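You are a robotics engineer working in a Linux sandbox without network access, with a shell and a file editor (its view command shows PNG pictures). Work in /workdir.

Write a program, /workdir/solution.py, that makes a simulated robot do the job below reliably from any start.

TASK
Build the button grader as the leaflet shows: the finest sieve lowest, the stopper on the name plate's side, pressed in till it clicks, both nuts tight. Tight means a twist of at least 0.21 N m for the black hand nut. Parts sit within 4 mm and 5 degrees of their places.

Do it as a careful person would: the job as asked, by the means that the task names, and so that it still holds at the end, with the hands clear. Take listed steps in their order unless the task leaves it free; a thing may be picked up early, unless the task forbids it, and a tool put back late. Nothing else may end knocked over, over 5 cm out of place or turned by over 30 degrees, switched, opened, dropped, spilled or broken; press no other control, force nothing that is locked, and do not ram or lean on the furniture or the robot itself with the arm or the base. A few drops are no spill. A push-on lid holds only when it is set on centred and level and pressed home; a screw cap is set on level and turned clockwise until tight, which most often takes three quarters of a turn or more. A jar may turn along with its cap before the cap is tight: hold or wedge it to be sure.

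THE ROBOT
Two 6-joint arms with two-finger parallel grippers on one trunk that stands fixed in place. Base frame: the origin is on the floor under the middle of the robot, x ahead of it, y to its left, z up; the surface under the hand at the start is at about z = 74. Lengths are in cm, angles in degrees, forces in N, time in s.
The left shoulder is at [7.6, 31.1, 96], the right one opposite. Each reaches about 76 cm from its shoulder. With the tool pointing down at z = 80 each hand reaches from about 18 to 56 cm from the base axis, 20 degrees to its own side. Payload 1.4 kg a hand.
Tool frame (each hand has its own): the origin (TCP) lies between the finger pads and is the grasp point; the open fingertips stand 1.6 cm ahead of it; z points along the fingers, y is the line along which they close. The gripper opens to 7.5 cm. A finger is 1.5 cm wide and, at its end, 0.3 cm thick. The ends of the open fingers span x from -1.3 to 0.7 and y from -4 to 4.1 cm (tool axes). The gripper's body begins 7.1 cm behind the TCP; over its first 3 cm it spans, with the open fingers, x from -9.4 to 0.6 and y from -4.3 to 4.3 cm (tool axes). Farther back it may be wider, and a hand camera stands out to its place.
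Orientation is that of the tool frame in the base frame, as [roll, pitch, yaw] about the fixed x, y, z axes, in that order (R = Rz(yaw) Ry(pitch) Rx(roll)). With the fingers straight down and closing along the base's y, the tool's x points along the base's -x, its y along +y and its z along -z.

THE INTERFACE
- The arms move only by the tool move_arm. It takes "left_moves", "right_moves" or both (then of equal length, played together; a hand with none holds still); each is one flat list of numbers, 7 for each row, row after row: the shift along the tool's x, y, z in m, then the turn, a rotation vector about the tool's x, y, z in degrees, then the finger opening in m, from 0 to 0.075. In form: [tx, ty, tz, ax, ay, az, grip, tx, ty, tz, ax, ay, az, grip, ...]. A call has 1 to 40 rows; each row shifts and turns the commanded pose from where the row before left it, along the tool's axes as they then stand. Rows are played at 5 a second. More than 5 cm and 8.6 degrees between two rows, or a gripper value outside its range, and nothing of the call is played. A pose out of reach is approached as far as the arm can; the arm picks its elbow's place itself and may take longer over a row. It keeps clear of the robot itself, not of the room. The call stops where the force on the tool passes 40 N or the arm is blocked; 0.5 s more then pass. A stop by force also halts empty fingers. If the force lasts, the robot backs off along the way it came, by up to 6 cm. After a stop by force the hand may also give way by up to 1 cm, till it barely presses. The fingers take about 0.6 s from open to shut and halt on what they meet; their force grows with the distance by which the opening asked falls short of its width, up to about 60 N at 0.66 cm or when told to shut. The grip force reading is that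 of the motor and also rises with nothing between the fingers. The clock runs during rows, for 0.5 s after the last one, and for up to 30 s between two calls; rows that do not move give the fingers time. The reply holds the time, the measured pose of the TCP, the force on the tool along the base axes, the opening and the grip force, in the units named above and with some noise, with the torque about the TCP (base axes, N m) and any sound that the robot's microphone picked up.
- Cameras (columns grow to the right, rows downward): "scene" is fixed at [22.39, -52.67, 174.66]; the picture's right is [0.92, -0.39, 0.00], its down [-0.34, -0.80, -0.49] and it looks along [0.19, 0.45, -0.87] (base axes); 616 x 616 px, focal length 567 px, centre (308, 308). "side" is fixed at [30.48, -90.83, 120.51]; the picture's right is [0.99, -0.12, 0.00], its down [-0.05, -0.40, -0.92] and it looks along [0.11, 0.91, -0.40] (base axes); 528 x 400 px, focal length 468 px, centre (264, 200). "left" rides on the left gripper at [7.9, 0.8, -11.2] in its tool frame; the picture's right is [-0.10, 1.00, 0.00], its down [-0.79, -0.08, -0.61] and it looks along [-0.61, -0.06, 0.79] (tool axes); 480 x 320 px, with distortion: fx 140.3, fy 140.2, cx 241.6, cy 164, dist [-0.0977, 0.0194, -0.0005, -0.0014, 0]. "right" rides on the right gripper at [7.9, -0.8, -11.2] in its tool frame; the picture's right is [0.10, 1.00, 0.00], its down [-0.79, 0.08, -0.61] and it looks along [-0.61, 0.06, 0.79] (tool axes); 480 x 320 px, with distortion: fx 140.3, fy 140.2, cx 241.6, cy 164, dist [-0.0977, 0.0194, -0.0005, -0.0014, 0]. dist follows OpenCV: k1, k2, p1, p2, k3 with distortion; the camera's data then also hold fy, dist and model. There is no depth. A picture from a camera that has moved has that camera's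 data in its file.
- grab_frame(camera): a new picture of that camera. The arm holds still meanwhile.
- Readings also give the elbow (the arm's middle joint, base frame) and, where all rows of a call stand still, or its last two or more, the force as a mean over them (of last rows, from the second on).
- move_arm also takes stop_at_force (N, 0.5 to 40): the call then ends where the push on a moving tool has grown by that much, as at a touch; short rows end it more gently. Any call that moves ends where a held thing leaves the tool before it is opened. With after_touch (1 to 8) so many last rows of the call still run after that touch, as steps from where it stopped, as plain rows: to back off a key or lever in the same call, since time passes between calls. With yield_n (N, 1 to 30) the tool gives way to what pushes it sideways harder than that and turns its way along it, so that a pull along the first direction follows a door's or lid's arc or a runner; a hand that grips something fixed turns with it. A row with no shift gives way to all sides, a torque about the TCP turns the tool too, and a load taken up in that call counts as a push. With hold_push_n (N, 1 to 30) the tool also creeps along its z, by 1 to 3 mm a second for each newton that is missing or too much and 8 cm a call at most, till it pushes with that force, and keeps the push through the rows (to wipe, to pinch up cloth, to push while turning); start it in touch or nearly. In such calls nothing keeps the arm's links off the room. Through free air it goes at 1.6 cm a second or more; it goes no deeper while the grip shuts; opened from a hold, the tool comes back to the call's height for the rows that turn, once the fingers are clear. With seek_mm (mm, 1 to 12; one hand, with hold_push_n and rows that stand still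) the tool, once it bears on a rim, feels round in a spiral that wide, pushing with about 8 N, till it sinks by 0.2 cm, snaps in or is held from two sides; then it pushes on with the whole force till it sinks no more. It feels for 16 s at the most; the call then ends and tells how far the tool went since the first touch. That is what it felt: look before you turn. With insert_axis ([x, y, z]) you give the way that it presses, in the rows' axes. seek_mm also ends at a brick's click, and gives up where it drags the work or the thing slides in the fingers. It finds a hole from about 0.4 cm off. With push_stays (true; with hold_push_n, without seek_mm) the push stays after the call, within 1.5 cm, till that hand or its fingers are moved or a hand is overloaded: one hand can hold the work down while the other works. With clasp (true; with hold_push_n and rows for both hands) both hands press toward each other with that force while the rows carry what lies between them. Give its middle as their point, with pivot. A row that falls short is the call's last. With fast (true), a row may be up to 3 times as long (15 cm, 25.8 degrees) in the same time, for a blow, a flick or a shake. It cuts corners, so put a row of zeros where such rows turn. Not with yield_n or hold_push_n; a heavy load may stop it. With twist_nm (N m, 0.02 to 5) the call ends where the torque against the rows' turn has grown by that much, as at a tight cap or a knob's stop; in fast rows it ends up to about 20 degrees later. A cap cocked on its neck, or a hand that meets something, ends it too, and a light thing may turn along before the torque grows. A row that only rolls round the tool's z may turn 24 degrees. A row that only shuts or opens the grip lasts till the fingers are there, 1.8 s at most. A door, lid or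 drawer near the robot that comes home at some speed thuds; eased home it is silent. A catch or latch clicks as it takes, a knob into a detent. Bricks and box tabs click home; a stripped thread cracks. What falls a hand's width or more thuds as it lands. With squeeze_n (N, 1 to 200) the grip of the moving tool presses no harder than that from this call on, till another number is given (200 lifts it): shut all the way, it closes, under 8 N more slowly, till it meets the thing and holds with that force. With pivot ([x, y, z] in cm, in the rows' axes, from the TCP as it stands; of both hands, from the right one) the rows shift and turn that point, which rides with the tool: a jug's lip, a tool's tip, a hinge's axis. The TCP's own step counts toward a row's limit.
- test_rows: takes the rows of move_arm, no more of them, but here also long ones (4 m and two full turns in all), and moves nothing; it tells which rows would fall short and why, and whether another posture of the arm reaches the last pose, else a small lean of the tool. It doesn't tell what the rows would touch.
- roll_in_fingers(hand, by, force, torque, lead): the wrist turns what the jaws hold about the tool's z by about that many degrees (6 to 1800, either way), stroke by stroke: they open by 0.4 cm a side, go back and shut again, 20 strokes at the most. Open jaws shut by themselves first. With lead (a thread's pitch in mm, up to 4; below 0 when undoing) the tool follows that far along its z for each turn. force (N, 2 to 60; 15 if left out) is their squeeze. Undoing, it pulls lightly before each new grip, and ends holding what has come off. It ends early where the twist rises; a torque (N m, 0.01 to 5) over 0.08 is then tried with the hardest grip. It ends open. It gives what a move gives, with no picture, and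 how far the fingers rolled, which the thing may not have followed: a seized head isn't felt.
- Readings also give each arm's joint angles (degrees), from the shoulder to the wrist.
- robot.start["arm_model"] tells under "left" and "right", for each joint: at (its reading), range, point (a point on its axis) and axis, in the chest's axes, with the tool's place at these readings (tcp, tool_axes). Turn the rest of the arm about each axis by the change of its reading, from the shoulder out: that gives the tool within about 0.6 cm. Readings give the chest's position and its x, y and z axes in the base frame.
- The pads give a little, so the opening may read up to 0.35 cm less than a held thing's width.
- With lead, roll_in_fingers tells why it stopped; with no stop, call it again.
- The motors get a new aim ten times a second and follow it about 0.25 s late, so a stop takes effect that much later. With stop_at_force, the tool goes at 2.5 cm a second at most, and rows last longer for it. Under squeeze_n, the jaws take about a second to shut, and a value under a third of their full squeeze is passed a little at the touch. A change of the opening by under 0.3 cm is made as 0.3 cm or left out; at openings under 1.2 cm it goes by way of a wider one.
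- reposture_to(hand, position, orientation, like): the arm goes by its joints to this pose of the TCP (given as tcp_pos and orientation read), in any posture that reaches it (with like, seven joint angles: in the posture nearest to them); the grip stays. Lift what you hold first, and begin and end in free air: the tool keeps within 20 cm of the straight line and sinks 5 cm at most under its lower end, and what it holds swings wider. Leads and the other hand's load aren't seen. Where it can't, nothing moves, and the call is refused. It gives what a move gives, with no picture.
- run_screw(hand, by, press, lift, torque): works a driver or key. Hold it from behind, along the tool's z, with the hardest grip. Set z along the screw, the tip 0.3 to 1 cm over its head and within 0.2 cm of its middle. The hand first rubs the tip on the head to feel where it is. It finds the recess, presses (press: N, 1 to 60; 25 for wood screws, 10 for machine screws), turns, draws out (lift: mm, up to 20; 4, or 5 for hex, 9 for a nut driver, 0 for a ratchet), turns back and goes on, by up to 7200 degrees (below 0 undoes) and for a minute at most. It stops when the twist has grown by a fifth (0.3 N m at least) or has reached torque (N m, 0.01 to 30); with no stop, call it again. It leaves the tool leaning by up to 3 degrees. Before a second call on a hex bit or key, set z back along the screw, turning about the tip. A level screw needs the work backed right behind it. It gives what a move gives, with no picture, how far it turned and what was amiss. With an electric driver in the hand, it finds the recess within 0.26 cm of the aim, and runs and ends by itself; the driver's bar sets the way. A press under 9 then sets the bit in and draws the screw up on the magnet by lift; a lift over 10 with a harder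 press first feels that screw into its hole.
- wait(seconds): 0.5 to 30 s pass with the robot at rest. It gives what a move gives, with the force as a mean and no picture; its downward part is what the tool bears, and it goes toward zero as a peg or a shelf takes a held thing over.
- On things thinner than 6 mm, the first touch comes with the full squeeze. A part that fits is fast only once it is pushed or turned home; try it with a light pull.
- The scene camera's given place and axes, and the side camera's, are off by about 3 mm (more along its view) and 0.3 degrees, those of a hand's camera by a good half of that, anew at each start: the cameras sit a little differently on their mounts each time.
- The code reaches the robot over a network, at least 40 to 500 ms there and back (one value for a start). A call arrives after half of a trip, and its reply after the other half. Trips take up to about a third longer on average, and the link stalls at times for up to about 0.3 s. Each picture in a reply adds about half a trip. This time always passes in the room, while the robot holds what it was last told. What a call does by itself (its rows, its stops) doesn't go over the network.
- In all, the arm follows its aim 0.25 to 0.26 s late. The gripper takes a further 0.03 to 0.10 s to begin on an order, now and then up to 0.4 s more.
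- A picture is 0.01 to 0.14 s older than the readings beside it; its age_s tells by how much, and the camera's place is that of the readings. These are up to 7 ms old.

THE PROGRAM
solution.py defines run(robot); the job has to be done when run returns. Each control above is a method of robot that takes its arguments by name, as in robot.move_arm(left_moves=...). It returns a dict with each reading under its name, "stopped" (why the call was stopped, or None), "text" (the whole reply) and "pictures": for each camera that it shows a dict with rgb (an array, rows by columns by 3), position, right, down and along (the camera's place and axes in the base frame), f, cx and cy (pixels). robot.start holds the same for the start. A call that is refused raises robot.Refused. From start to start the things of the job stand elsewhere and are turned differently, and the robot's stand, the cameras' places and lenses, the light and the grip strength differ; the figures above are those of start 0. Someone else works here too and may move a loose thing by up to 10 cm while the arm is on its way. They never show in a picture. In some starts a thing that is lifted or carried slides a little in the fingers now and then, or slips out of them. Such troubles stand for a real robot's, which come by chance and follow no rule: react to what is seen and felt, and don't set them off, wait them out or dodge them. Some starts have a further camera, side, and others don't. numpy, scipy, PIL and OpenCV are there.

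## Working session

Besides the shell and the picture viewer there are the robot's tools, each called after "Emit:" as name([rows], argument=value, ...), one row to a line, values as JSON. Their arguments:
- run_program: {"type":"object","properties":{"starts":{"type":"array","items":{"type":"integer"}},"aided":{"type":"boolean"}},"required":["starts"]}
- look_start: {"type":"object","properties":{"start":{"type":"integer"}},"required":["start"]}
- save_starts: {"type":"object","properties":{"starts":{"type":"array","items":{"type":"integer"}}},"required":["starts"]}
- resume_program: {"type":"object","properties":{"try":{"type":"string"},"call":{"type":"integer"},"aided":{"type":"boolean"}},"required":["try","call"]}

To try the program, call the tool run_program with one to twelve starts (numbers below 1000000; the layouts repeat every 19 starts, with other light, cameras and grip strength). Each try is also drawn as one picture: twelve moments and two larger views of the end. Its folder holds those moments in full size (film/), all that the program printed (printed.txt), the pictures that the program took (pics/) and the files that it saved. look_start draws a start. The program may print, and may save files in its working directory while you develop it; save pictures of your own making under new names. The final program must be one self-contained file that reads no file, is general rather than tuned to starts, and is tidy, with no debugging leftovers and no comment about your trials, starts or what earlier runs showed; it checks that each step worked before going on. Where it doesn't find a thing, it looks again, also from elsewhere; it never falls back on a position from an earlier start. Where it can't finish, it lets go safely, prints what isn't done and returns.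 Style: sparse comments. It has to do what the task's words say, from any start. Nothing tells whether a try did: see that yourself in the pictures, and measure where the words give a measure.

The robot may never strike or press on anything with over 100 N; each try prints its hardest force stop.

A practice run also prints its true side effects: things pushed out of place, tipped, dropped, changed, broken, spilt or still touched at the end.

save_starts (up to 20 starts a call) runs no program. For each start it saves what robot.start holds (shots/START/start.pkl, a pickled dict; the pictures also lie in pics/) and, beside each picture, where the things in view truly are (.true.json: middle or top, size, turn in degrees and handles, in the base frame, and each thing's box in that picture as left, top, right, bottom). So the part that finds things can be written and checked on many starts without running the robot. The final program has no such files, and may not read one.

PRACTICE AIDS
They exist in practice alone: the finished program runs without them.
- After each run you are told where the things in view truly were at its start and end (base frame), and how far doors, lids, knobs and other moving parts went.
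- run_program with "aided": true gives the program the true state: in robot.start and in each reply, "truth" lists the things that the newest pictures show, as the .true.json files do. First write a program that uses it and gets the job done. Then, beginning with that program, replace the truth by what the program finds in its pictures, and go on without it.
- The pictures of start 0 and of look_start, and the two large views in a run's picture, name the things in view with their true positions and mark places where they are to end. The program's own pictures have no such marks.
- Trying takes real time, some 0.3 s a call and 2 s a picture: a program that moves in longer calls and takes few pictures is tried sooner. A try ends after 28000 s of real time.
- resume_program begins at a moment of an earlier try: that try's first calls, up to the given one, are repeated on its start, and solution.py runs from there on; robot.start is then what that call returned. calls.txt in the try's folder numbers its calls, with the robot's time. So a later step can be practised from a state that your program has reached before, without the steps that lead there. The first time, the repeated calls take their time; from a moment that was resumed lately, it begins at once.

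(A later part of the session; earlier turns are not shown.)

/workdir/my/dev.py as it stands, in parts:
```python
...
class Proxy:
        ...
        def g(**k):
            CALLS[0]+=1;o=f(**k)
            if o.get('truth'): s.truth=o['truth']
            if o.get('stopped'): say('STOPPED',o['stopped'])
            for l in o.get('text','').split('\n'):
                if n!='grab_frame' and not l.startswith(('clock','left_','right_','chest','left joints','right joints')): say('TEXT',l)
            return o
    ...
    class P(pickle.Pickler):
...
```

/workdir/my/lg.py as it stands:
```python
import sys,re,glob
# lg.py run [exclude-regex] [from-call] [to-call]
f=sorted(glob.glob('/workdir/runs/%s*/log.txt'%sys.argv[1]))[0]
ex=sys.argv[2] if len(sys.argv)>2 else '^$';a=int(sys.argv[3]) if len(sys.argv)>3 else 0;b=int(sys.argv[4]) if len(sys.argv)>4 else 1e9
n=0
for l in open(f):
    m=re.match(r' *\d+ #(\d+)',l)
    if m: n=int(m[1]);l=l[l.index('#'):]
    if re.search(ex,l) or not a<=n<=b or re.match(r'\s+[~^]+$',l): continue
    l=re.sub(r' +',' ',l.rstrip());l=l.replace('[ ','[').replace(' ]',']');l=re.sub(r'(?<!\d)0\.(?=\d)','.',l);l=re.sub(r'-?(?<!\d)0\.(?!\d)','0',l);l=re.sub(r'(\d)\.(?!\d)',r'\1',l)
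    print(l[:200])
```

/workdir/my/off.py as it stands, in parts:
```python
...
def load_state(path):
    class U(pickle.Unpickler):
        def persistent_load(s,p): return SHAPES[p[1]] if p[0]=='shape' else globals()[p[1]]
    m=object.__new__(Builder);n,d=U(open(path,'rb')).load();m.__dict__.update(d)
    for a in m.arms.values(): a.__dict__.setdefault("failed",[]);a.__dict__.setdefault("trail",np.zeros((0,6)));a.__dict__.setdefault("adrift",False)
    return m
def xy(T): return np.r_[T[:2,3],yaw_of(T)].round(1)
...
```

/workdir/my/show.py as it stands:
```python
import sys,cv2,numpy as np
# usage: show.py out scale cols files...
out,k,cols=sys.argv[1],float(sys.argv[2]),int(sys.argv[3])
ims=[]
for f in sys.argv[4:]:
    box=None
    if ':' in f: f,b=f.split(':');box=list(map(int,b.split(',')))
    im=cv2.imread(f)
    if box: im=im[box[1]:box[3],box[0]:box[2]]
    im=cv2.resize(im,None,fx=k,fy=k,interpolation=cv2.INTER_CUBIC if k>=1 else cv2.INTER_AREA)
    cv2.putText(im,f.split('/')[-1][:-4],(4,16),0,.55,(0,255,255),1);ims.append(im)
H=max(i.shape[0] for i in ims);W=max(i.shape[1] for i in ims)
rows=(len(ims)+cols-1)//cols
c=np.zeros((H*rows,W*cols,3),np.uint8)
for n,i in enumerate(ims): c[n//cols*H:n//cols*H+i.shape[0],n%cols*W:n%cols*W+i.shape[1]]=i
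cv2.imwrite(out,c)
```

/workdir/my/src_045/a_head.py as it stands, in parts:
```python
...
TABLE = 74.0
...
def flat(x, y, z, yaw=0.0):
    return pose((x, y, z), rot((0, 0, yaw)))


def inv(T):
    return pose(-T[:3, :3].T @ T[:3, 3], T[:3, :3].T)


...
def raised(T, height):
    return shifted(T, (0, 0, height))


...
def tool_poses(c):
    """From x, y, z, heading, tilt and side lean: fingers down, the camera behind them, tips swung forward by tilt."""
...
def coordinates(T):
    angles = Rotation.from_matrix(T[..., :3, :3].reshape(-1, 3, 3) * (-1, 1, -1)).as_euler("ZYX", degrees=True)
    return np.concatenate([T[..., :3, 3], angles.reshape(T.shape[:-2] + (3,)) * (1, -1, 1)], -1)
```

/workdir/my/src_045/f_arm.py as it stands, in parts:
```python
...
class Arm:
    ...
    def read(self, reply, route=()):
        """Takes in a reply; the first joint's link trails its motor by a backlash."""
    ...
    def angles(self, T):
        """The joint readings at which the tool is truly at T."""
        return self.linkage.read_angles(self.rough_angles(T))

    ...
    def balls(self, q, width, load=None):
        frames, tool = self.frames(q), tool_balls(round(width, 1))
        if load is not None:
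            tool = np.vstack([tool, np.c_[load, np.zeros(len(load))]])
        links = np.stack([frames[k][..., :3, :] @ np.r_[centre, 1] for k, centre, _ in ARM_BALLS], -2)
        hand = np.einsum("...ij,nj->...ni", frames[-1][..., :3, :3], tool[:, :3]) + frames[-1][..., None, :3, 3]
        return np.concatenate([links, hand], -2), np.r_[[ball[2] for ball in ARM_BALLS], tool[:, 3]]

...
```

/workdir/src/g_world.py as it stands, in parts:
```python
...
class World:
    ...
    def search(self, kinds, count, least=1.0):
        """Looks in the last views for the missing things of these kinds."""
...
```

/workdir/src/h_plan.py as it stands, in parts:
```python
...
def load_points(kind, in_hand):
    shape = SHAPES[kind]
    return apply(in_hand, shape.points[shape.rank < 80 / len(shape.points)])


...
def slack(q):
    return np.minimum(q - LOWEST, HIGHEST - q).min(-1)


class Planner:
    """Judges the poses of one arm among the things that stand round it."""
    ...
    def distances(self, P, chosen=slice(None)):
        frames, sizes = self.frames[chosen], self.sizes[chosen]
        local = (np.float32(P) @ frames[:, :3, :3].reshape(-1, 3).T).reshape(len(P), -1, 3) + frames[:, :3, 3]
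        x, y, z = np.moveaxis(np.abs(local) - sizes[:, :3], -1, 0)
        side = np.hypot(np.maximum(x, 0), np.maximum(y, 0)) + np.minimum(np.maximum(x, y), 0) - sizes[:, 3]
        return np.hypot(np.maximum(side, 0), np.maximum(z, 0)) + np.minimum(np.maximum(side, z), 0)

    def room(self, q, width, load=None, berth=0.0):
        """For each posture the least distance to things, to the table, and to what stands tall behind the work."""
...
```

Emit:
run_program(starts=[50,51,52,53,54,55,56,63,64,65,66,67], aided=true)

```text
start 50: the program ran to its end; ended at 1887 s after 727 calls; force stops 0; side effects: none; picture: runs/047_start50/film.png
truly, at the start (base frame, cm): grader base middle [48.7, 6.1, 86.4], turned -83.0 degrees; white catch pan middle [55.7, 46.4, 75.5], turned 11.0 degrees; red sieve middle [60.6, -18.3, 75.5], turned 0.0 degrees; yellow sieve middle [37.3, 26.0, 75.5], turned -90.0 degrees; green sieve middle [60.7, -33.7, 75.5], turned -139.0 degrees; blue sieve middle [37.0, 43.0, 75.5], turned 70.0 degrees; black sieve middle [40.3, -19.1, 75.5], turned -102.0 degrees; wooden lid middle [57.0, 27.7, 75.5], turned -78.0 degrees; cross bar middle [31.0, 0.4, 74.6], turned -99.0 degrees; rubber buffer middle [33.8, -35.7, 74.5], turned -12.0 degrees; rubber buffer middle [52.3, -46.4, 74.5], turned -98.0 degrees; orange stopper middle [65.1, 2.8, 75.1], turned -9.0 degrees; black hand nut middle [34.1, -31.0, 74.8], turned 110.0 degrees; black hand nut middle [46.1, -38.0, 74.8], turned 54.0 degrees
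truly, at the end (base frame, cm): grader base middle [41.6, -6.1, 86.4], turned -101.0 degrees; white catch pan middle [41.6, -6.1, 78.8], turned -101.0 degrees; red sieve middle [41.7, -6.0, 81.3], turned 79.0 degrees; yellow sieve middle [41.6, -5.9, 83.8], turned 169.0 degrees; green sieve middle [41.6, -6.0, 86.3], turned -101.0 degrees; blue sieve middle [41.7, -6.0, 88.8], turned -11.0 degrees; black sieve middle [41.7, -6.0, 91.3], turned -101.0 degrees; wooden lid middle [41.7, -6.0, 93.8], turned -101.0 degrees; cross bar middle [41.6, -6.2, 96.1], turned -101.0 degrees; rubber buffer middle [43.5, 2.9, 97.2], turned 128.0 degrees; rubber buffer middle [39.8, -15.1, 97.2], turned 2.0 degrees; orange stopper middle [38.8, -5.4, 93.9], turned 0.0 degrees; black hand nut middle [43.4, 3.0, 98.5], turned -172.0 degrees; black hand nut middle [39.7, -15.1, 98.5], turned 121.0 degrees
DONE

start 51: the program ran to its end; ended at 1689 s after 746 calls; force stops 0; side effects: none; picture: runs/047_start51/film.png
truly, at the start (base frame, cm): grader base middle [49.8, 10.8, 86.4], turned -91.0 degrees; white catch pan middle [61.2, 55.5, 75.5], turned -24.0 degrees; red sieve middle [63.2, -10.8, 75.5], turned 171.0 degrees; yellow sieve middle [42.6, 35.0, 75.5], turned -118.0 degrees; green sieve middle [70.4, -26.6, 75.5], turned -112.0 degrees; blue sieve middle [40.3, 55.2, 75.5], turned -123.0 degrees; black sieve middle [34.7, -11.7, 75.5], turned -103.0 degrees; wooden lid middle [59.5, 33.8, 75.5], turned -92.0 degrees; cross bar middle [34.6, 12.5, 74.6], turned 98.0 degrees; rubber buffer middle [50.2, -39.4, 74.5], turned -145.0 degrees; rubber buffer middle [44.7, -23.4, 74.5], turned -23.0 degrees; orange stopper middle [36.8, -29.7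, 75.1], turned -23.0 degrees; black hand nut middle [32.4, -40.6, 74.8], turned -7.0 degrees; black hand nut middle [51.6, -19.4, 74.8], turned -16.0 degrees
truly, at the end (base frame, cm): grader base middle [42.1, 3.6, 86.4], turned -118.0 degrees; white catch pan middle [42.2, 3.6, 78.8], turned 152.0 degrees; red sieve middle [42.2, 3.6, 81.3], turned 152.0 degrees; yellow sieve middle [42.2, 3.7, 83.8], turned 152.0 degrees; green sieve middle [42.2, 3.6, 86.3], turned -28.0 degrees; blue sieve middle [42.2, 3.6, 88.8], turned 62.0 degrees; black sieve middle [42.1, 3.6, 91.3], turned -118.0 degrees; wooden lid middle [42.1, 3.6, 93.8], turned -118.0 degrees; cross bar middle [42.0, 3.5, 96.1], turned 62.0 degrees; rubber buffer middle [46.4, 11.7, 97.2], turned -84.0 degrees; rubber buffer middle [37.7, -4.5, 97.2], turned 23.0 degrees; orange stopper middle [39.4, 5.0, 93.9], turned 28.0 degrees; black hand nut middle [46.5, 11.7, 98.5], turned 85.0 degrees; black hand nut middle [37.8, -4.5, 98.5], turned 29.0 degrees
Setback: the black is not where it was
DONE

start 52: the program ran to its end; ended at 1718 s after 737 calls; force stops 0; side effects: none; picture: runs/047_start52/film.png
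truly, at the start (base frame, cm): grader base middle [51.9, 5.6, 86.4], turned -91.0 degrees; white catch pan middle [63.2, 44.8, 75.5], turned -40.0 degrees; red sieve middle [61.8, -13.9, 75.5], turned 83.0 degrees; yellow sieve middle [38.2, 29.0, 75.5], turned 80.0 degrees; green sieve middle [66.6, -40.4, 75.5], turned -103.0 degrees; blue sieve middle [44.6, 44.8, 75.5], turned -10.0 degrees; black sieve middle [36.5, -18.8, 75.5], turned -41.0 degrees; wooden lid middle [57.3, 26.1, 75.5], turned -99.0 degrees; cross bar middle [33.9, 9.9, 74.6], turned -74.0 degrees; rubber buffer middle [31.3, -45.1, 74.5], turned 53.0 degrees; rubber buffer middle [51.1, -26.5, 74.5], turned 136.0 degrees; orange stopper middle [37.4, -5.1, 75.1], turned -168.0 degrees; black hand nut middle [43.9, -31.1, 74.8], turned 62.0 degrees; black hand nut middle [47.1, -41.9, 74.8], turned -134.0 degrees
truly, at the end (base frame, cm): grader base middle [41.7, -6.3, 86.4], turned -87.0 degrees; white catch pan middle [41.7, -6.3, 78.8], turned -87.0 degrees; red sieve middle [41.8, -6.2, 81.3], turned 93.0 degrees; yellow sieve middle [41.8, -6.2, 83.8], turned 3.0 degrees; green sieve middle [41.9, -6.2, 86.3], turned 3.0 degrees; blue sieve middle [41.8, -6.3, 88.8], turned -87.0 degrees; black sieve middle [41.8, -6.3, 91.3], turned 3.0 degrees; wooden lid middle [41.8, -6.3, 93.8], turned -87.0 degrees; cross bar middle [41.7, -6.4, 96.1], turned -87.0 degrees; rubber buffer middle [41.3, 2.8, 97.2], turned 179.0 degrees; rubber buffer middle [42.2, -15.6, 97.2], turned -149.0 degrees; orange stopper middle [38.8, -6.4, 93.9], turned 154.0 degrees; black hand nut middle [42.2, -15.5, 98.5], turned 98.0 degrees; black hand nut middle [41.3, 2.8, 98.5], turned -63.0 degrees
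DONE

start 53: the program ran to its end; ended at 1651 s after 708 calls; force stops 0; side effects: none; picture: runs/047_start53/film.png
truly, at the start (base frame, cm): grader base middle [53.1, 8.4, 86.4], turned -94.0 degrees; white catch pan middle [58.4, 49.7, 75.5], turned 86.0 degrees; red sieve middle [49.7, -13.7, 75.5], turned -64.0 degrees; yellow sieve middle [39.5, 31.3, 75.5], turned 9.0 degrees; green sieve middle [64.6, -34.5, 75.5], turned 77.0 degrees; blue sieve middle [41.7, 48.7, 75.5], turned 72.0 degrees; black sieve middle [33.5, -11.7, 75.5], turned -82.0 degrees; wooden lid middle [57.5, 32.4, 75.5], turned -106.0 degrees; cross bar middle [35.5, 13.7, 74.6], turned -131.0 degrees; rubber buffer middle [63.7, -5.1, 74.5], turned 171.0 degrees; rubber buffer middle [34.9, -24.7, 74.5], turned -20.0 degrees; orange stopper middle [35.9, -37.7, 75.1], turned -153.0 degrees; black hand nut middle [42.0, -42.3, 74.8], turned 101.0 degrees; black hand nut middle [51.0, -41.0, 74.8], turned 18.0 degrees
truly, at the end (base frame, cm): grader base middle [44.5, 4.0, 86.4], turned -110.0 degrees; white catch pan middle [44.6, 4.1, 78.8], turned -20.0 degrees; red sieve middle [44.6, 4.1, 81.3], turned -20.0 degrees; yellow sieve middle [44.7, 4.1, 83.8], turned -110.0 degrees; green sieve middle [44.6, 4.2, 86.3], turned 160.0 degrees; blue sieve middle [44.6, 4.2, 88.8], turned -110.0 degrees; black sieve middle [44.6, 4.2, 91.3], turned -110.0 degrees; wooden lid middle [44.6, 4.1, 93.8], turned -110.0 degrees; cross bar middle [44.5, 4.1, 96.1], turned -110.0 degrees; rubber buffer middle [47.6, 12.7, 97.2], turned -157.0 degrees; rubber buffer middle [41.3, -4.6, 97.2], turned 46.0 degrees; orange stopper middle [41.8, 5.1, 93.9],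 turned -73.0 degrees; black hand nut middle [47.6, 12.7, 98.5], turned -107.0 degrees; black hand nut middle [41.3, -4.6, 98.5], turned 81.0 degrees
Setback: the blue is not where it was
DONE

start 54: the program ran to its end; ended at 1545 s after 668 calls; force stops 0; side effects: none; picture: runs/047_start54/film.png
truly, at the start (base frame, cm): grader base middle [48.7, 4.8, 86.4], turned -88.0 degrees; white catch pan middle [59.8, 45.6, 75.5], turned 23.0 degrees; red sieve middle [53.1, -16.7, 75.5], turned -169.0 degrees; yellow sieve middle [34.2, 28.2, 75.5], turned -137.0 degrees; green sieve middle [52.8, -37.8, 75.5], turned -32.0 degrees; blue sieve middle [32.4, 49.5, 75.5], turned -20.0 degrees; black sieve middle [37.4, -16.1, 75.5], turned -96.0 degrees; wooden lid middle [53.3, 26.1, 75.5], turned -101.0 degrees; cross bar middle [32.0, 5.1, 74.6], turned 94.0 degrees; rubber buffer middle [40.7, -48.6, 74.5], turned -178.0 degrees; rubber buffer middle [25.4, -13.3, 74.5], turned 52.0 degrees; orange stopper middle [34.8, -38.2, 75.1], turned 153.0 degrees; black hand nut middle [37.5, -26.0, 74.8], turned -111.0 degrees; black hand nut middle [30.1, -30.4, 74.8], turned 27.0 degrees
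truly, at the end (base frame, cm): grader base middle [43.1, 1.1, 86.4], turned -99.0 degrees; white catch pan middle [43.2, 1.1, 78.8], turned -99.0 degrees; red sieve middle [43.2, 1.1, 81.3], turned -99.0 degrees; yellow sieve middle [43.2, 1.1, 83.8], turned 171.0 degrees; green sieve middle [43.1, 1.2, 86.3], turned -9.0 degrees; blue sieve middle [43.0, 1.2, 88.8], turned 171.0 degrees; black sieve middle [43.0, 1.2, 91.3], turned -99.0 degrees; wooden lid middle [43.1, 1.2, 93.8], turned -99.0 degrees; cross bar middle [43.1, 1.1, 96.1], turned 81.0 degrees; rubber buffer middle [41.6, -8.0, 97.2], turned -67.0 degrees; rubber buffer middle [44.5, 10.2, 97.2], turned 53.0 degrees; orange stopper middle [40.1, 1.7, 93.9], turned 163.0 degrees; black hand nut middle [41.6, -8.0, 98.5], turned -66.0 degrees; black hand nut middle [44.5, 10.2, 98.5], turned 101.0 degrees
Setback: the green is not where it was
DONE

start 55: the program ran to its end; ended at 1548 s after 748 calls; force stops 0; side effects: none; picture: runs/047_start55/film.png
truly, at the start (base frame, cm): grader base middle [47.5, 14.9, 86.4], turned 87.0 degrees; white catch pan middle [52.1, 56.1, 75.5], turned -69.0 degrees; red sieve middle [48.8, -7.2, 75.5], turned 7.0 degrees; yellow sieve middle [25.9, 34.9, 75.5], turned 62.0 degrees; green sieve middle [53.0, -23.1, 75.5], turned -127.0 degrees; blue sieve middle [34.0, 56.0, 75.5], turned 35.0 degrees; black sieve middle [33.9, -9.0, 75.5], turned -91.0 degrees; wooden lid middle [42.5, 36.2, 75.5], turned -103.0 degrees; cross bar middle [30.5, 13.4, 74.6], turned -104.0 degrees; rubber buffer middle [39.4, -22.3, 74.5], turned 76.0 degrees; rubber buffer middle [40.2, -34.0, 74.5], turned 32.0 degrees; orange stopper middle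 [39.7, -28.0, 75.1], turned 136.0 degrees; black hand nut middle [19.7, 9.7, 74.8], turned 1.0 degrees; black hand nut middle [21.6, -21.1, 74.8], turned 147.0 degrees
truly, at the end (base frame, cm): grader base middle [42.2, 3.4, 86.4], turned 77.0 degrees; white catch pan middle [42.3, 3.4, 78.8], turned 167.0 degrees; red sieve middle [42.4, 3.4, 81.3], turned -13.0 degrees; yellow sieve middle [42.4, 3.4, 83.8], turned -103.0 degrees; green sieve middle [42.4, 3.3, 86.3], turned -103.0 degrees; blue sieve middle [42.4, 3.3, 88.8], turned -103.0 degrees; black sieve middle [42.3, 3.3, 91.3], turned -103.0 degrees; wooden lid middle [42.2, 3.4, 93.8], turned 77.0 degrees; cross bar middle [42.2, 3.4, 96.1], turned -103.0 degrees; rubber buffer middle [44.2, 12.4, 97.2], turned 54.0 degrees; rubber buffer middle [40.1, -5.6, 97.2], turned 114.0 degrees; orange stopper middle [45.1, 2.7, 93.9], turned -157.0 degrees; black hand nut middle [40.2, -5.6, 98.5], turned 29.0 degrees; black hand nut middle [44.3, 12.3, 98.5], turned -154.0 degrees
DONE

start 56: the program ran to its end; ended at 1759 s after 744 calls; force stops 0; side effects: none; picture: runs/047_start56/film.png
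truly, at the start (base frame, cm): grader base middle [49.3, 3.9, 86.4], turned -97.0 degrees; white catch pan middle [56.8, 50.1, 75.5], turned -112.0 degrees; red sieve middle [58.3, -17.7, 75.5], turned -85.0 degrees; yellow sieve middle [37.4, 26.1, 75.5], turned 23.0 degrees; green sieve middle [63.2, -33.1, 75.5], turned -111.0 degrees; blue sieve middle [35.7, 43.4, 75.5], turned -157.0 degrees; black sieve middle [43.4, -17.7, 75.5], turned -93.0 degrees; wooden lid middle [60.6, 31.6, 75.5], turned 175.0 degrees; cross bar middle [34.3, 4.9, 74.6], turned -71.0 degrees; rubber buffer middle [30.1, -30.2, 74.5], turned 154.0 degrees; rubber buffer middle [61.4, -44.0, 74.5], turned 168.0 degrees; orange stopper middle [30.4, -22.7, 75.1], turned 78.0 degrees; black hand nut middle [42.8, -30.7, 74.8], turned 123.0 degrees; black hand nut middle [32.7, -14.5, 74.8], turned -165.0 degrees
truly, at the end (base frame, cm): grader base middle [42.2, -2.4, 86.4], turned -82.0 degrees; white catch pan middle [42.3, -2.3, 78.8], turned -172.0 degrees; red sieve middle [42.3, -2.3, 81.3], turned 8.0 degrees; yellow sieve middle [42.2, -2.3, 83.8], turned -81.0 degrees; green sieve middle [42.2, -2.3, 86.3], turned -81.0 degrees; blue sieve middle [42.2, -2.4, 88.8], turned 99.0 degrees; black sieve middle [42.2, -2.4, 91.3], turned 8.0 degrees; wooden lid middle [42.3, -2.4, 93.8], turned -82.0 degrees; cross bar middle [42.1, -2.5, 96.1], turned -82.0 degrees; rubber buffer middle [40.9, 6.7, 97.2], turned 172.0 degrees; rubber buffer middle [43.4, -11.5, 97.2], turned -101.0 degrees; orange stopper middle [39.3, -2.8, 93.9], turned 45.0 degrees; black hand nut middle [43.5, -11.5, 98.5], turned 165.0 degrees; black hand nut middle [40.9, 6.7, 98.5], turned 164.0 degrees
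DONE

start 63: the program ran to its end; ended at 1713 s after 844 calls; force stops 0; side effects: none; picture: runs/047_start63/film.png
truly, at the start (base frame, cm): grader base middle [60.4, 9.6, 86.4], turned 39.0 degrees; white catch pan middle [57.1, 53.2, 75.5], turned 156.0 degrees; red sieve middle [64.6, -16.1, 75.5], turned -109.0 degrees; yellow sieve middle [42.1, 33.9, 75.5], turned -82.0 degrees; green sieve middle [53.9, -37.1, 75.5], turned 13.0 degrees; blue sieve middle [40.3, 51.3, 75.5], turned -67.0 degrees; black sieve middle [46.8, -10.7, 75.5], turned -88.0 degrees; wooden lid middle [68.7, 36.5, 75.5], turned -161.0 degrees; cross bar middle [44.3, 11.4, 74.6], turned -90.0 degrees; rubber buffer middle [48.3, -22.4, 74.5], turned 13.0 degrees; rubber buffer middle [41.7, -41.8, 74.5], turned 48.0 degrees; orange stopper middle [36.8, 7.8, 75.1], turned -19.0 degrees; black hand nut middle [38.7, -30.5, 74.8], turned -170.0 degrees; black hand nut middle [37.8, -21.7, 74.8], turned 4.0 degrees
truly, at the end (base frame, cm): grader base middle [44.6, -0.6, 86.4], turned 91.0 degrees; white catch pan middle [44.7, -0.7, 78.8], turned -178.0 degrees; red sieve middle [44.8, -0.7, 81.3], turned 2.0 degrees; yellow sieve middle [44.7, -0.6, 83.8], turned -178.0 degrees; green sieve middle [44.6, -0.7, 86.3], turned 92.0 degrees; blue sieve middle [44.6, -0.7, 88.8], turned -178.0 degrees; black sieve middle [44.6, -0.6, 91.3], turned -88.0 degrees; wooden lid middle [44.7, -0.5, 93.8], turned 92.0 degrees; cross bar middle [44.7, -0.7, 96.1], turned -89.0 degrees; rubber buffer middle [44.8, -9.8, 97.2], turned 82.0 degrees; rubber buffer middle [44.4, 8.6, 97.2], turned 152.0 degrees; orange stopper middle [47.7, -0.4, 93.9], turned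 -67.0 degrees; black hand nut middle [44.9, -9.8, 98.5], turned -124.0 degrees; black hand nut middle [44.4, 8.6, 98.5], turned 56.0 degrees
Setback: the red is not where it was
DONE

start 64: the program ran to its end; ended at 1604 s after 755 calls; force stops 0; side effects: none; picture: runs/047_start64/film.png
truly, at the start (base frame, cm): grader base middle [53.4, 6.1, 86.4], turned -95.0 degrees; white catch pan middle [74.3, 44.9, 75.5], turned -162.0 degrees; red sieve middle [45.9, -27.4, 75.5], turned -113.0 degrees; yellow sieve middle [42.8, 28.0, 75.5], turned -88.0 degrees; green sieve middle [71.6, -32.3, 75.5], turned 110.0 degrees; blue sieve middle [45.1, 47.7, 75.5], turned -3.0 degrees; black sieve middle [35.7, -8.0, 75.5], turned -30.0 degrees; wooden lid middle [58.7, 31.8, 75.5], turned -92.0 degrees; cross bar middle [31.7, 22.8, 74.6], turned -97.0 degrees; rubber buffer middle [43.4, -45.6, 74.5], turned 180.0 degrees; rubber buffer middle [64.2, -18.0, 74.5], turned 89.0 degrees; orange stopper middle [38.5, 13.2, 75.1], turned -122.0 degrees; black hand nut middle [33.4, 5.9, 74.8], turned 8.0 degrees; black hand nut middle [57.3, -32.1, 74.8], turned 16.0 degrees
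truly, at the end (base frame, cm): grader base middle [44.7, 2.5, 86.4], turned -104.0 degrees; white catch pan middle [44.7, 2.5, 78.8], turned 166.0 degrees; red sieve middle [44.8, 2.6, 81.3], turned -14.0 degrees; yellow sieve middle [44.7, 2.6, 83.8], turned 167.0 degrees; green sieve middle [44.8, 2.5, 86.3], turned 167.0 degrees; blue sieve middle [44.8, 2.5, 88.8], turned -103.0 degrees; black sieve middle [44.8, 2.4, 91.3], turned -103.0 degrees; wooden lid middle [44.7, 2.5, 93.8], turned -103.0 degrees; cross bar middle [44.6, 2.6, 96.1], turned -104.0 degrees; rubber buffer middle [42.5, -6.4, 97.2], turned -94.0 degrees; rubber buffer middle [46.8, 11.4, 97.2], turned 138.0 degrees; orange stopper middle [41.8, 3.2, 93.9], turned -106.0 degrees; black hand nut middle [46.9, 11.4, 98.5], turned 43.0 degrees; black hand nut middle [42.5, -6.5, 98.5], turned 61.0 degrees
DONE

start 65: the program ran to its end; ended at 1633 s after 717 calls; force stops 0; side effects: none; picture: runs/047_start65/film.png
truly, at the start (base frame, cm): grader base middle [39.1, 19.6, 86.4], turned -95.0 degrees; white catch pan middle [53.8, 61.2, 75.5], turned -126.0 degrees; red sieve middle [50.0, -2.2, 75.5], turned -116.0 degrees; yellow sieve middle [30.0, 41.3, 75.5], turned -70.0 degrees; green sieve middle [34.5, -30.9, 75.5], turned 25.0 degrees; blue sieve middle [35.0, 70.5, 75.5], turned -81.0 degrees; black sieve middle [30.6, -3.8, 75.5], turned -45.0 degrees; wooden lid middle [47.3, 39.8, 75.5], turned -92.0 degrees; cross bar middle [51.7, 20.5, 74.6], turned 99.0 degrees; rubber buffer middle [19.3, -0.1, 74.5], turned -107.0 degrees; rubber buffer middle [23.5, -29.5, 74.5], turned 131.0 degrees; orange stopper middle [23.4, -19.8, 75.1], turned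 -101.0 degrees; black hand nut middle [50.2, -14.8, 74.8], turned 136.0 degrees; black hand nut middle [45.9, -21.4, 74.8], turned -126.0 degrees
truly, at the end (base frame, cm): grader base middle [36.4, 13.0, 86.4], turned -102.0 degrees; white catch pan middle [36.4, 13.0, 78.8], turned 78.0 degrees; red sieve middle [36.4, 13.1, 81.3], turned -102.0 degrees; yellow sieve middle [36.4, 13.1, 83.8], turned 168.0 degrees; green sieve middle [36.5, 13.1, 86.3], turned 168.0 degrees; blue sieve middle [36.5, 13.1, 88.8], turned 168.0 degrees; black sieve middle [36.4, 13.1, 91.3], turned -102.0 degrees; wooden lid middle [36.3, 13.0, 93.8], turned -102.0 degrees; cross bar middle [36.3, 13.1, 96.1], turned 78.0 degrees; rubber buffer middle [34.4, 4.0, 97.2], turned -40.0 degrees; rubber buffer middle [38.4, 22.0, 97.2], turned 130.0 degrees; orange stopper middle [33.4, 13.7, 93.9], turned -34.0 degrees; black hand nut middle [38.4, 22.0, 98.5], turned -147.0 degrees; black hand nut middle [34.4, 4.0, 98.5], turned -70.0 degrees
DONE

start 66: the program ran to its end; ended at 1456 s after 516 calls; force stops 0; side effects: none; picture: runs/047_start66/film.png
truly, at the start (base frame, cm): grader base middle [44.2, 13.8, 86.4], turned -83.0 degrees; white catch pan middle [60.6, 53.7, 75.5], turned -43.0 degrees; red sieve middle [47.1, -7.4, 75.5], turned -89.0 degrees; yellow sieve middle [31.9, 34.6, 75.5], turned -105.0 degrees; green sieve middle [55.6, -24.9, 75.5], turned -144.0 degrees; blue sieve middle [28.1, 54.1, 75.5], turned -54.0 degrees; black sieve middle [33.0, -6.8, 75.5], turned -85.0 degrees; wooden lid middle [48.9, 35.6, 75.5], turned -100.0 degrees; cross bar middle [25.4, 17.3, 74.6], turned 136.0 degrees; rubber buffer middle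 [32.7, 6.0, 74.5], turned 12.0 degrees; rubber buffer middle [20.9, -15.0, 74.5], turned -85.0 degrees; orange stopper middle [21.8, 1.4, 75.1], turned 156.0 degrees; black hand nut middle [56.2, -2.8, 74.8], turned -99.0 degrees; black hand nut middle [42.8, -36.1, 74.8], turned 149.0 degrees; leaflet middle [72.1, 12.7, 87.3], turned -82.0 degrees
truly, at the end (base frame, cm): grader base middle [41.8, 6.9, 86.4], turned -122.0 degrees; white catch pan middle [41.8, 6.9, 78.8], turned 148.0 degrees; red sieve middle [41.8, 6.9, 81.3], turned 148.0 degrees; yellow sieve middle [41.8, 7.0, 83.8], turned 149.0 degrees; green sieve middle [41.7, 7.0, 86.3], turned -121.0 degrees; blue sieve middle [41.8, 7.0, 88.8], turned 148.0 degrees; black sieve middle [41.9, 7.0, 91.3], turned -122.0 degrees; wooden lid middle [41.9, 7.0, 93.8], turned -122.0 degrees; cross bar middle [26.1, 17.6, 74.6], turned 135.0 degrees; rubber buffer middle [28.6, -7.5, 74.5], turned 1.0 degrees; rubber buffer middle [20.9, -15.0, 74.5], turned -85.0 degrees; orange stopper middle [39.4, 8.6, 93.9], turned 164.0 degrees; black hand nut middle [56.2, -2.8, 74.8], turned -99.0 degrees; black hand nut middle [42.8, -36.1, 74.8], turned 149.0 degrees
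Setback: the lid is not where it was
Setback: no clear way for the right hand
Setback: no clear way for the right hand
Setback: no clear way for the right hand
Setback: no clear way for the right hand
Setback: no clear way for the right hand
Setback: no clear way for the right hand
ile "solution.py", line 1168, in path
    raise NoWay(f"no clear way for the {self.arm.name} hand")
<run_path>.NoWay: no clear way for the right hand

Stopped: no clear way for the right hand
Not done: fitting bar, buffer, buffer, nut, nut

start 67: the program ran to its end; ended at 1955 s after 885 calls; force stops 0; side effects: none; picture: runs/047_start67/film.png
truly, at the start (base frame, cm): grader base middle [59.9, 7.9, 86.4], turned -95.0 degrees; white catch pan middle [66.6, 46.5, 75.5], turned 137.0 degrees; red sieve middle [58.9, -13.9, 75.5], turned 165.0 degrees; yellow sieve middle [38.6, 31.5, 75.5], turned 84.0 degrees; green sieve middle [57.5, -31.5, 75.5], turned -78.0 degrees; blue sieve middle [43.7, 47.8, 75.5], turned -77.0 degrees; black sieve middle [36.6, -15.0, 75.5], turned -114.0 degrees; wooden lid middle [60.4, 28.9, 75.5], turned 12.0 degrees; cross bar middle [34.0, 10.7, 74.6], turned -118.0 degrees; rubber buffer middle [41.6, -46.7, 74.5], turned 77.0 degrees; rubber buffer middle [30.9, -39.7, 74.5], turned -143.0 degrees; orange stopper middle [46.7, 9.5, 75.1], turned -133.0 degrees; black hand nut middle [46.4, -42.4, 74.8], turned -90.0 degrees; black hand nut middle [36.5, -27.0, 74.8], turned -95.0 degrees
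truly, at the end (base frame, cm): grader base middle [42.1, -0.7, 86.4], turned -106.0 degrees; white catch pan middle [42.2, -0.6, 78.8], turned -16.0 degrees; red sieve middle [42.3, -0.7, 81.3], turned 164.0 degrees; yellow sieve middle [42.3, -0.6, 83.8], turned -16.0 degrees; green sieve middle [42.2, -0.6, 86.3], turned -106.0 degrees; blue sieve middle [42.1, -0.7, 88.8], turned -106.0 degrees; black sieve middle [42.1, -0.7, 91.3], turned -106.0 degrees; wooden lid middle [42.0, -0.6, 93.8], turned -106.0 degrees; cross bar middle [42.1, -0.5, 96.1], turned -106.0 degrees; rubber buffer middle [39.5, -9.5, 97.2], turned -174.0 degrees; rubber buffer middle [44.6, 8.1, 97.2], turned -19.0 degrees; orange stopper middle [39.1, 0.2, 93.9], turned -128.0 degrees; black hand nut middle [44.7, 8.2, 98.5], turned -9.0 degrees; black hand nut middle [39.6, -9.5, 98.5], turned -54.0 degrees
DONE
```

```bash
cd /workdir; grep -h PROBE runs/047_*/log.txt | cut -c11-200; python3 my/lg.py 047_start66 'stops so far|reach|STATE|^    [a-z]|stack true|sight|width' 380 520 | cut -c1-170 | head -60; ls runs/047_start66/*.pkl | tr '\n' ' '
```

```text
PROBE right tilt 25 true [-0.11  0.14] low [-0.06  0.15] raw [-0.07  0.13] both [-0.05  0.15] raw [-0.06  0.12]
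PROBE left tilt 30 true [ 0.03 -0.05] low [ 0.06 -0.06] raw [0.01 0.05] both [ 0.06 -0.05] raw [0.01 0.06]
PROBE right tilt 30 true [-0.06  0.07] low [-0.07  0.04] raw [-0.06  0.05] both [-0.06  0.03] raw [-0.05  0.04]
PROBE left tilt 30 true [-0.1   0.12] low [-0.12  0.05] raw [-0.11  0.1 ] both [-0.13  0.05] raw [-0.11  0.1 ]
PROBE right tilt 30 true [-0.12 -0.  ] low [-0.15  0.02] raw [-0.13  0.02] both [-0.14 -0.02] raw [-0.13 -0.02]
PROBE left tilt 30 true [0.01 0.05] low [0.01 0.02] raw [ 0.03 -0.03] both [0.   0.01] raw [ 0.02 -0.03]
PROBE left tilt 30 true [0.   0.09] low [0.   0.05] raw [0.01 0.17] both [0.01 0.05] raw [0.01 0.16]
PROBE right tilt 35 true [ 0.12 -0.07] low [ 0.09 -0.05] raw [ 0.08 -0.09] both [ 0.07 -0.05] raw [ 0.06 -0.09]
PROBE left tilt 25 true [-0.02  0.  ] low [ 0.01 -0.01] raw [0.02 0.1 ] both [ 0.   -0.03] raw [0.01 0.07]
PROBE left tilt 25 true [-0.02 -0.09] low [-0.01 -0.08] raw [-0.04 -0.01] both [-0.01 -0.07] raw [-0.04 -0.01]
PROBE right tilt 30 true [-0.01 -0.15] low [-0.02 -0.11] raw [-0.05 -0.  ] both [-0.03 -0.12] raw [-0.06 -0.02]
#381 set_down [37.3 -17.3 -158.9]
#381 TROUBLE no clear way for the right hand
#381 recover
#382 set_down [37.3 -17.3 -158.9]
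#382 TROUBLE no clear way for the right hand
#382 set_down [25.5 16.7 135.4]
#387 let_go
#393 == bar
#393 detour bar 4.2
#393 pick bar [25.6 16.7 135.4] right 2.5 (0, 2)
#405 set_down [37.3 -17.3 -158.9]
#405 TROUBLE no clear way for the right hand
#405 recover
#406 set_down [37.3 -17.3 -158.9]
#406 TROUBLE no clear way for the right hand
#406 set_down [25.6 16.7 135.2]
#411 let_go
#417 == bar
#417 detour bar 4.3
#417 pick bar [25.6 16.8 135.2] right 2.5 (0, 2)
#428 set_down [37.3 -17.3 -158.9]
#428 TROUBLE no clear way for the right hand
#428 recover
#429 set_down [37.3 -17.3 -158.9]
#429 TROUBLE no clear way for the right hand
#429 set_down [25.6 16.8 135.3]
#434 let_go
#440 == bar
#440 detour bar 4.3
#440 pick bar [25.7 16.8 135.2] right 2.5 (0, 2)
#451 set_down [37.3 -17.3 -158.9]
#451 TROUBLE no clear way for the right hand
#451 recover
#452 set_down [37.3 -17.3 -158.9]
#452 TROUBLE no clear way for the right hand
#452 set_down [25.7 16.8 135.4]
#457 let_go
#463 == bar
#463 detour bar 4.1
#463 pick bar [26 17.1 135.8] right 2.3 (0, 2)
#477 set_down [37.3 -17.3 -158.9]
#477 TROUBLE no clear way for the right hand
#477 recover
#478 set_down [37.3 -17.3 -158.9]
#478 TROUBLE no clear way for the right hand
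#478 set_down [26 17.1 135.5]
#486 let_go
#492 == bar
#492 detour bar 4.3
#492 pick bar [26.1 17.2 135.1] right 2.5 (0, 2)
#504 set_down [37.3 -17.3 -158.9]
#504 TROUBLE no clear way for the right hand
#504 Traceback (most recent call last):
 File "solution.py", line 2303, in run
 File "solution.py", line 2162, in build
 File "solution.py", line 2251, in g
 File "solution.py", line 2154, in step
 File "solution.py", line 2033, in install
 File "solution.py", line 2015, in put_in
 File "solution.py", line 1595, in fetch
runs/047_start66/cen111.pkl runs/047_start66/cen138.pkl runs/047_start66/cen171.pkl runs/047_start66/cen197.pkl runs/047_start66/cen299.pkl runs/047_start66/cen366.pkl runs/047_start66/cen54.pkl runs/047_start66/cen83.pkl runs/047_start66/in7.pkl runs/047_start66/rec271.pkl runs/047_start66/rec381.pkl runs/047_start66/rec405.pkl runs/047_start66/rec428.pkl runs/047_start66/rec451.pkl runs/047_start66/rec477.pkl runs/047_start66/rec504.pkl runs/047_start66/step0.pkl runs/047_start66/step1.pkl runs/047_start66/step2.pkl runs/047_start66/step3.pkl runs/047_start66/step4.pkl runs/047_start66/step5.pkl runs/047_start66/step6.pkl runs/047_start66/step6_1.pkl runs/047_start66/step7.pkl runs/047_start66/step8.pkl runs/047_start66/step8_1.pkl runs/047_start66/step8_2.pkl runs/047_start66/step8_3.pkl runs/047_start66/step8_4.pkl runs/047_start66/step8_5.pkl 
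```

```bash
cd /workdir && export OMP_NUM_THREADS=1 OPENBLAS_NUM_THREADS=1 && cat > my/t19.py <<'EOF'
exec(open('/workdir/my/off.py').read())
m=load_state('/workdir/runs/047_start66/rec381.pkl');arm=m.arms['right'];th=arm.held
W=flat(37.3,-17.3,TABLE,-158.9);goal=coordinates(raised(W,3)@inv(th.T));load=load_points('bar',th.T);P=Planner(m.world,arm)
print('start',arm.place,arm.linkage.q,'goal',goal,arm.angles(tool_poses(goal)),'other',m.arms['left'].place)
print([(t.kind,xy(t.W)) for t in m.loose],xy(m.base.W))
line=np.linspace(arm.place,goal,14)
for up in (0,5,10,15):
    q=arm.angles(tool_poses(line+(0,0,up,0,0,0)));g,f,t=P.room(q,arm.width,load,0)
    print(up,'gap',g.round(1),'slack',slack(q).round())
for e in range(5):
    t=time.time();r=P.search(goal,arm.width,load,e);print(e,len(r),time.time()-t)
EOF
python3 my/t19.py; cd runs/047_start66; python3 ../../my/show.py /tmp/s.png 0.6 2 $(ls o03[6-7]*_scene.jpg | tail -1) $(ls o038[0-1]*_right.jpg | tail -1)
```

```text
start [ 26.66  15.36  79.25 -44.54   0.16  -0.46] [ 61.3   58.52  58.49  62.91   0.29 106.04] goal [ 38.89 -16.62  78.66  21.12  -0.29   0.02] [23.03 40.35 95.59 44.63 -0.16  2.11] other [24.27 42.14 99.88  5.27  7.68 -0.15]
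[('nut', array([56.2, -3.4,  0. ])), ('nut', array([ 42.8, -36.7,   0. ])), ('buffer', array([ 20.9, -15.5,   0. ])), ('buffer', array([  28.6,   -8.1, -132.7]))] [  41.8    6.3 -121.6]
0 gap [ 0.6 -0.2 -1.8 -2.1 -2.9 -2.9 -3.8 -3.6 -1.6 -0.7  0.6  2.7  4.4  6.2] slack [10. 18. 25. 32. 34. 35. 37. 38. 39. 40. 40. 41. 41. 41.]
5 gap [-0.2 -0.1 -1.9 -1.9 -2.1 -1.8 -2.8 -2.7 -1.5  0.5  2.6  4.4  6.2  6.2] slack [10. 18. 21. 23. 25. 27. 28. 29. 30. 31. 31. 32. 32. 32.]
10 gap [ 1.1  0.7 -1.4 -1.5 -2.  -1.6 -1.3 -1.5 -1.2  0.8  2.9  5.3  6.2  6.2] slack [ 2.  7. 10. 13. 15. 17. 18. 19. 20. 21. 22. 22. 22. 22.]
15 gap [ 3.   0.8 -0.4 -0.3 -0.4 -0.8 -0.4 -0.6 -0.1  1.7  4.   6.2  6.2  6.2] slack [-17.  -8.  -2.   1.   4.   6.   7.   8.   9.  10.  11.  11.  12.  12.]
0 0 1.9311916828155518
1 0 14.524416446685791
2 0 16.23260760307312
3 0 17.473691940307617
4 0 20.32621431350708
```

View /tmp/s.png

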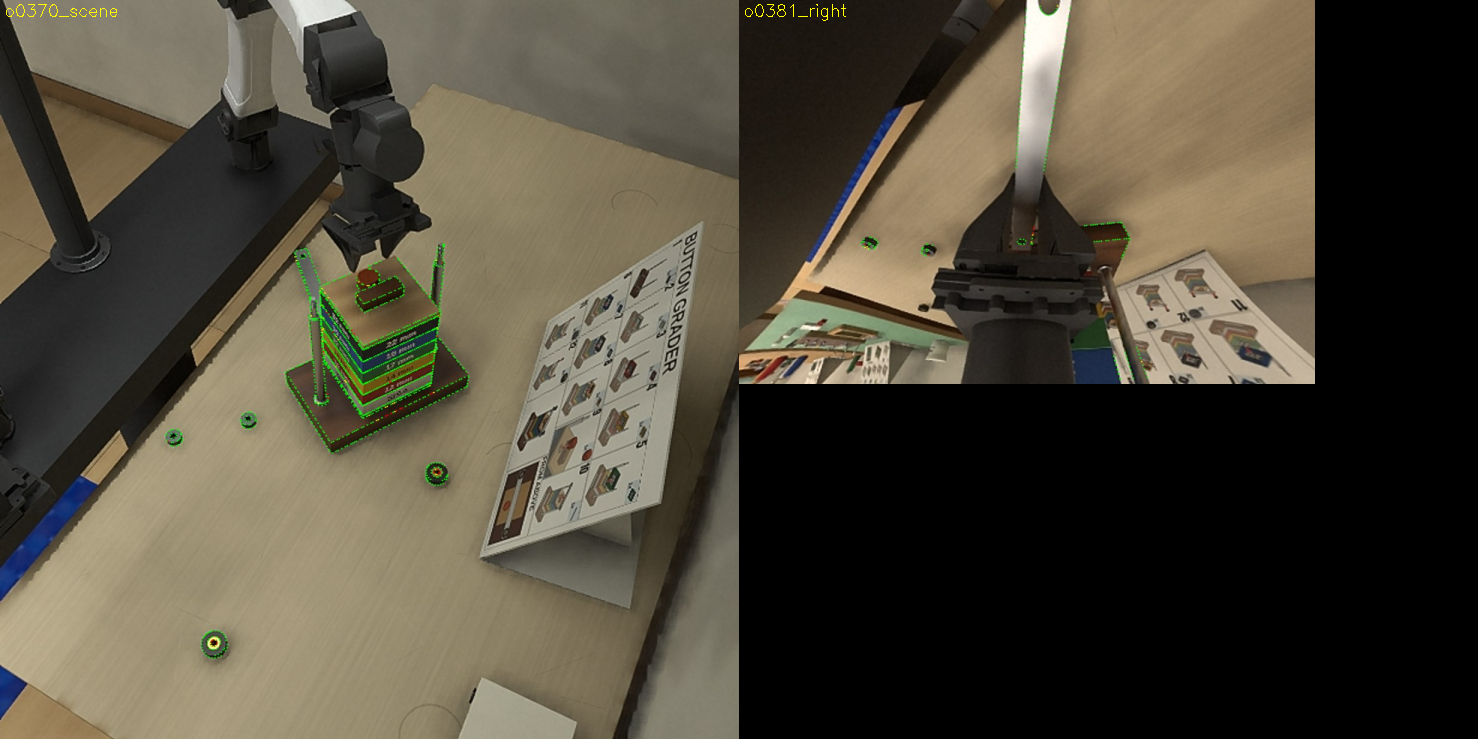

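```bash
cd /workdir && export OMP_NUM_THREADS=1 OPENBLAS_NUM_THREADS=1 && cat > my/t20.py <<'EOF'
exec(open('/workdir/my/t19.py').read().split("line=")[0])
np.set_printoptions(precision=1)
print('trail',arm.trail)
pts=np.vstack([arm.place,arm.trail])
def worst(place):
    q=arm.angles(tool_poses(place))[None];c,r=arm.balls(q,arm.width,load);d=P.distances(c[0])-r[:,None];i,j=np.unravel_index(d.argmin(),d.shape)
    return '%.1f ball %d/%d %s block %d'%(d.min(),i,len(r),c[0,i],j)
for a,b in zip(pts,pts[1:]):
    for p in np.linspace(a,b,6): print(p,worst(p),slack(arm.angles(tool_poses(p))).round())
rng=np.random.default_rng(0)
# how wide is the gate: best clearance on planes of constant y
for y in (12,8,4,0,-4,-8):
    X=np.c_[rng.uniform(15,34,6000),np.full(6000,y),rng.uniform(78,104,6000),rng.uniform(-90,60,6000),rng.uniform(-20,40,6000),np.zeros(6000)]
    q=arm.angles(tool_poses(X));ok=slack(q)>2;X,q=X[ok],q[ok];g=np.concatenate([np.minimum(a,b.min(1)) for a,b,c in (P.room(q[k:k+200],arm.width,load,0.5) for k in range(0,len(q),200))])
    print(y,len(X),(g>1).sum(),(g>2).sum(),X[g>2].mean(0),X[g>2].std(0))
EOF
python3 my/t20.py
```

```text
start [ 26.66  15.36  79.25 -44.54   0.16  -0.46] [ 61.3   58.52  58.49  62.91   0.29 106.04] goal [ 38.89 -16.62  78.66  21.12  -0.29   0.02] [23.03 40.35 95.59 44.63 -0.16  2.11] other [24.27 42.14 99.88  5.27  7.68 -0.15]
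[('nut', array([56.2, -3.4,  0. ])), ('nut', array([ 42.8, -36.7,   0. ])), ('buffer', array([ 20.9, -15.5,   0. ])), ('buffer', array([  28.6,   -8.1, -132.7]))] [  41.8    6.3 -121.6]
trail [[ 26.7  15.6  80.2 -44.3  -0.1  -0. ]
 [ 23.8  13.5  80.  -43.   -3.   -0. ]
 [ 22.4   7.2  90.1 -36.1   0.2  -0. ]
 [ 23.4 -15.9  94.  -21.2   1.7  -0. ]
 [ 24.1 -42.  100.4  -5.2   8.6  -0.1]]
[ 26.7  15.4  79.2 -44.5   0.2  -0.5] 0.6 ball 116/164 [17.2 23.6 78.7] block 0 10.0
[ 26.7  15.4  79.4 -44.5   0.1  -0.4] 0.4 ball 116/164 [17.2 23.6 78.9] block 0 10.0
[ 26.7  15.4  79.6 -44.4   0.1  -0.3] 0.2 ball 116/164 [17.2 23.6 79.1] block 0 10.0
[ 26.7  15.5  79.8 -44.4   0.   -0.2] 0.0 ball 116/164 [17.2 23.7 79.3] block 0 10.0
[ 26.7  15.5  80.  -44.3  -0.   -0.1] 0.0 ball 116/164 [17.2 23.7 79.5] block 0 10.0
[ 26.7  15.6  80.2 -44.3  -0.1  -0. ] 0.0 ball 116/164 [17.2 23.7 79.7] block 0 10.0
[ 26.7  15.6  80.2 -44.3  -0.1  -0. ] 0.0 ball 116/164 [17.2 23.7 79.7] block 0 10.0
[ 26.1  15.2  80.2 -44.   -0.6  -0. ] -0.5 ball 116/164 [16.6 23.3 79.8] block 0 10.0
[ 25.5  14.8  80.1 -43.8  -1.2  -0. ] -0.6 ball 116/164 [16.  22.8 79.9] block 0 10.0
[ 25.   14.3  80.1 -43.5  -1.8  -0. ] -0.6 ball 115/164 [16.3 23.4 79.9] block 0 10.0
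[ 24.4  13.9  80.1 -43.3  -2.4  -0. ] -0.7 ball 115/164 [15.7 22.9 80. ] block 0 10.0
[ 23.8  13.5  80.  -43.   -3.   -0. ] -0.8 ball 115/164 [15.1 22.5 80.1] block 0 11.0
[ 23.8  13.5  80.  -43.   -3.   -0. ] -0.8 ball 115/164 [15.1 22.5 80.1] block 0 11.0
[ 23.5  12.3  82.  -41.6  -2.4  -0. ] -2.7 ball 116/164 [13.7 20.  82. ] block 0 12.0
[ 23.2  11.   84.  -40.3  -1.7  -0. ] -3.4 ball 118/164 [13.2 18.5 82.7] block 0 14.0
[ 22.9   9.7  86.  -38.9  -1.1  -0. ] -1.9 ball 137/164 [15.2 14.5 84.5] block 0 16.0
[ 22.6   8.5  88.1 -37.5  -0.4  -0. ] 0.0 ball 138/164 [16.7 11.6 86.4] block 0 17.0
[ 22.4   7.2  90.1 -36.1   0.2  -0. ] 1.9 ball 118/164 [11.9 13.9 88.3] block 0 19.0
[ 22.4   7.2  90.1 -36.1   0.2  -0. ] 1.9 ball 118/164 [11.9 13.9 88.3] block 0 19.0
[ 22.6   2.6  90.9 -33.2   0.5  -0. ] 2.6 ball 118/164 [11.7  8.8 89. ] block 0 22.0
[ 22.8  -2.   91.6 -30.2   0.8  -0. ] 3.3 ball 118/164 [11.7  3.6 89.7] block 0 23.0
[ 23.   -6.7  92.4 -27.2   1.1  -0. ] 4.0 ball 118/164 [11.6 -1.7 90.4] block 0 22.0
[ 23.2 -11.3  93.2 -24.2   1.4  -0. ] 4.8 ball 118/164 [11.6 -6.9 91.2] block 0 21.0
[ 23.4 -15.9  94.  -21.2   1.7  -0. ] 5.5 ball 118/164 [ 11.6 -12.1  91.9] block 0 20.0
[ 23.4 -15.9  94.  -21.2   1.7  -0. ] 5.5 ball 118/164 [ 11.6 -12.1  91.9] block 0 20.0
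[ 23.5 -21.1  95.3 -18.    3.1  -0.1] 6.2 ball 20/164 [ 14.6 -19.1 106.8] block 2 17.0
[ 23.7 -26.4  96.5 -14.8   4.4  -0.1] 1.4 ball 149/164 [ 11.4 -24.3  94.6] block 2 15.0
[ 23.8 -31.6  97.8 -11.6   5.8  -0.1] -1.0 ball 149/164 [ 11.5 -30.2  95.6] block 2 13.0
[ 23.9 -36.8  99.1  -8.4   7.2  -0.1] 0.8 ball 115/164 [ 11.9 -34.4  97. ] block 2 12.0
[ 24.1 -42.  100.4  -5.2   8.6  -0.1] 5.4 ball 115/164 [ 11.9 -40.3  98. ] block 2 11.0
12 2383 658 481 [23.4 12.  96.1 22.6 19.1  0. ] [ 5.7  0.   4.3 29.6 15.9  0. ]
8 3022 911 715 [22.7  8.  96.5 11.7 14.6  0. ] [ 5.1  0.   3.9 31.8 16.1  0. ]
4 3432 1026 824 [22.6  4.  97.4  9.2 12.9  0. ] [ 4.9  0.   3.5 33.3 16.3  0. ]
0 3873 1268 1021 [22.3  0.  97.3  3.6 11.1  0. ] [ 4.7  0.   3.6 35.5 16.5  0. ]
-4 4087 1611 1272 [23.1 -4.  96.8 -6.5  8.5  0. ] [ 4.9  0.   4.2 37.5 17.1  0. ]
-8 4388 2172 1807 [ 25.3  -8.   95.6 -12.2   8.1   0. ] [ 5.6  0.   4.8 37.8 16.7  0. ]
```

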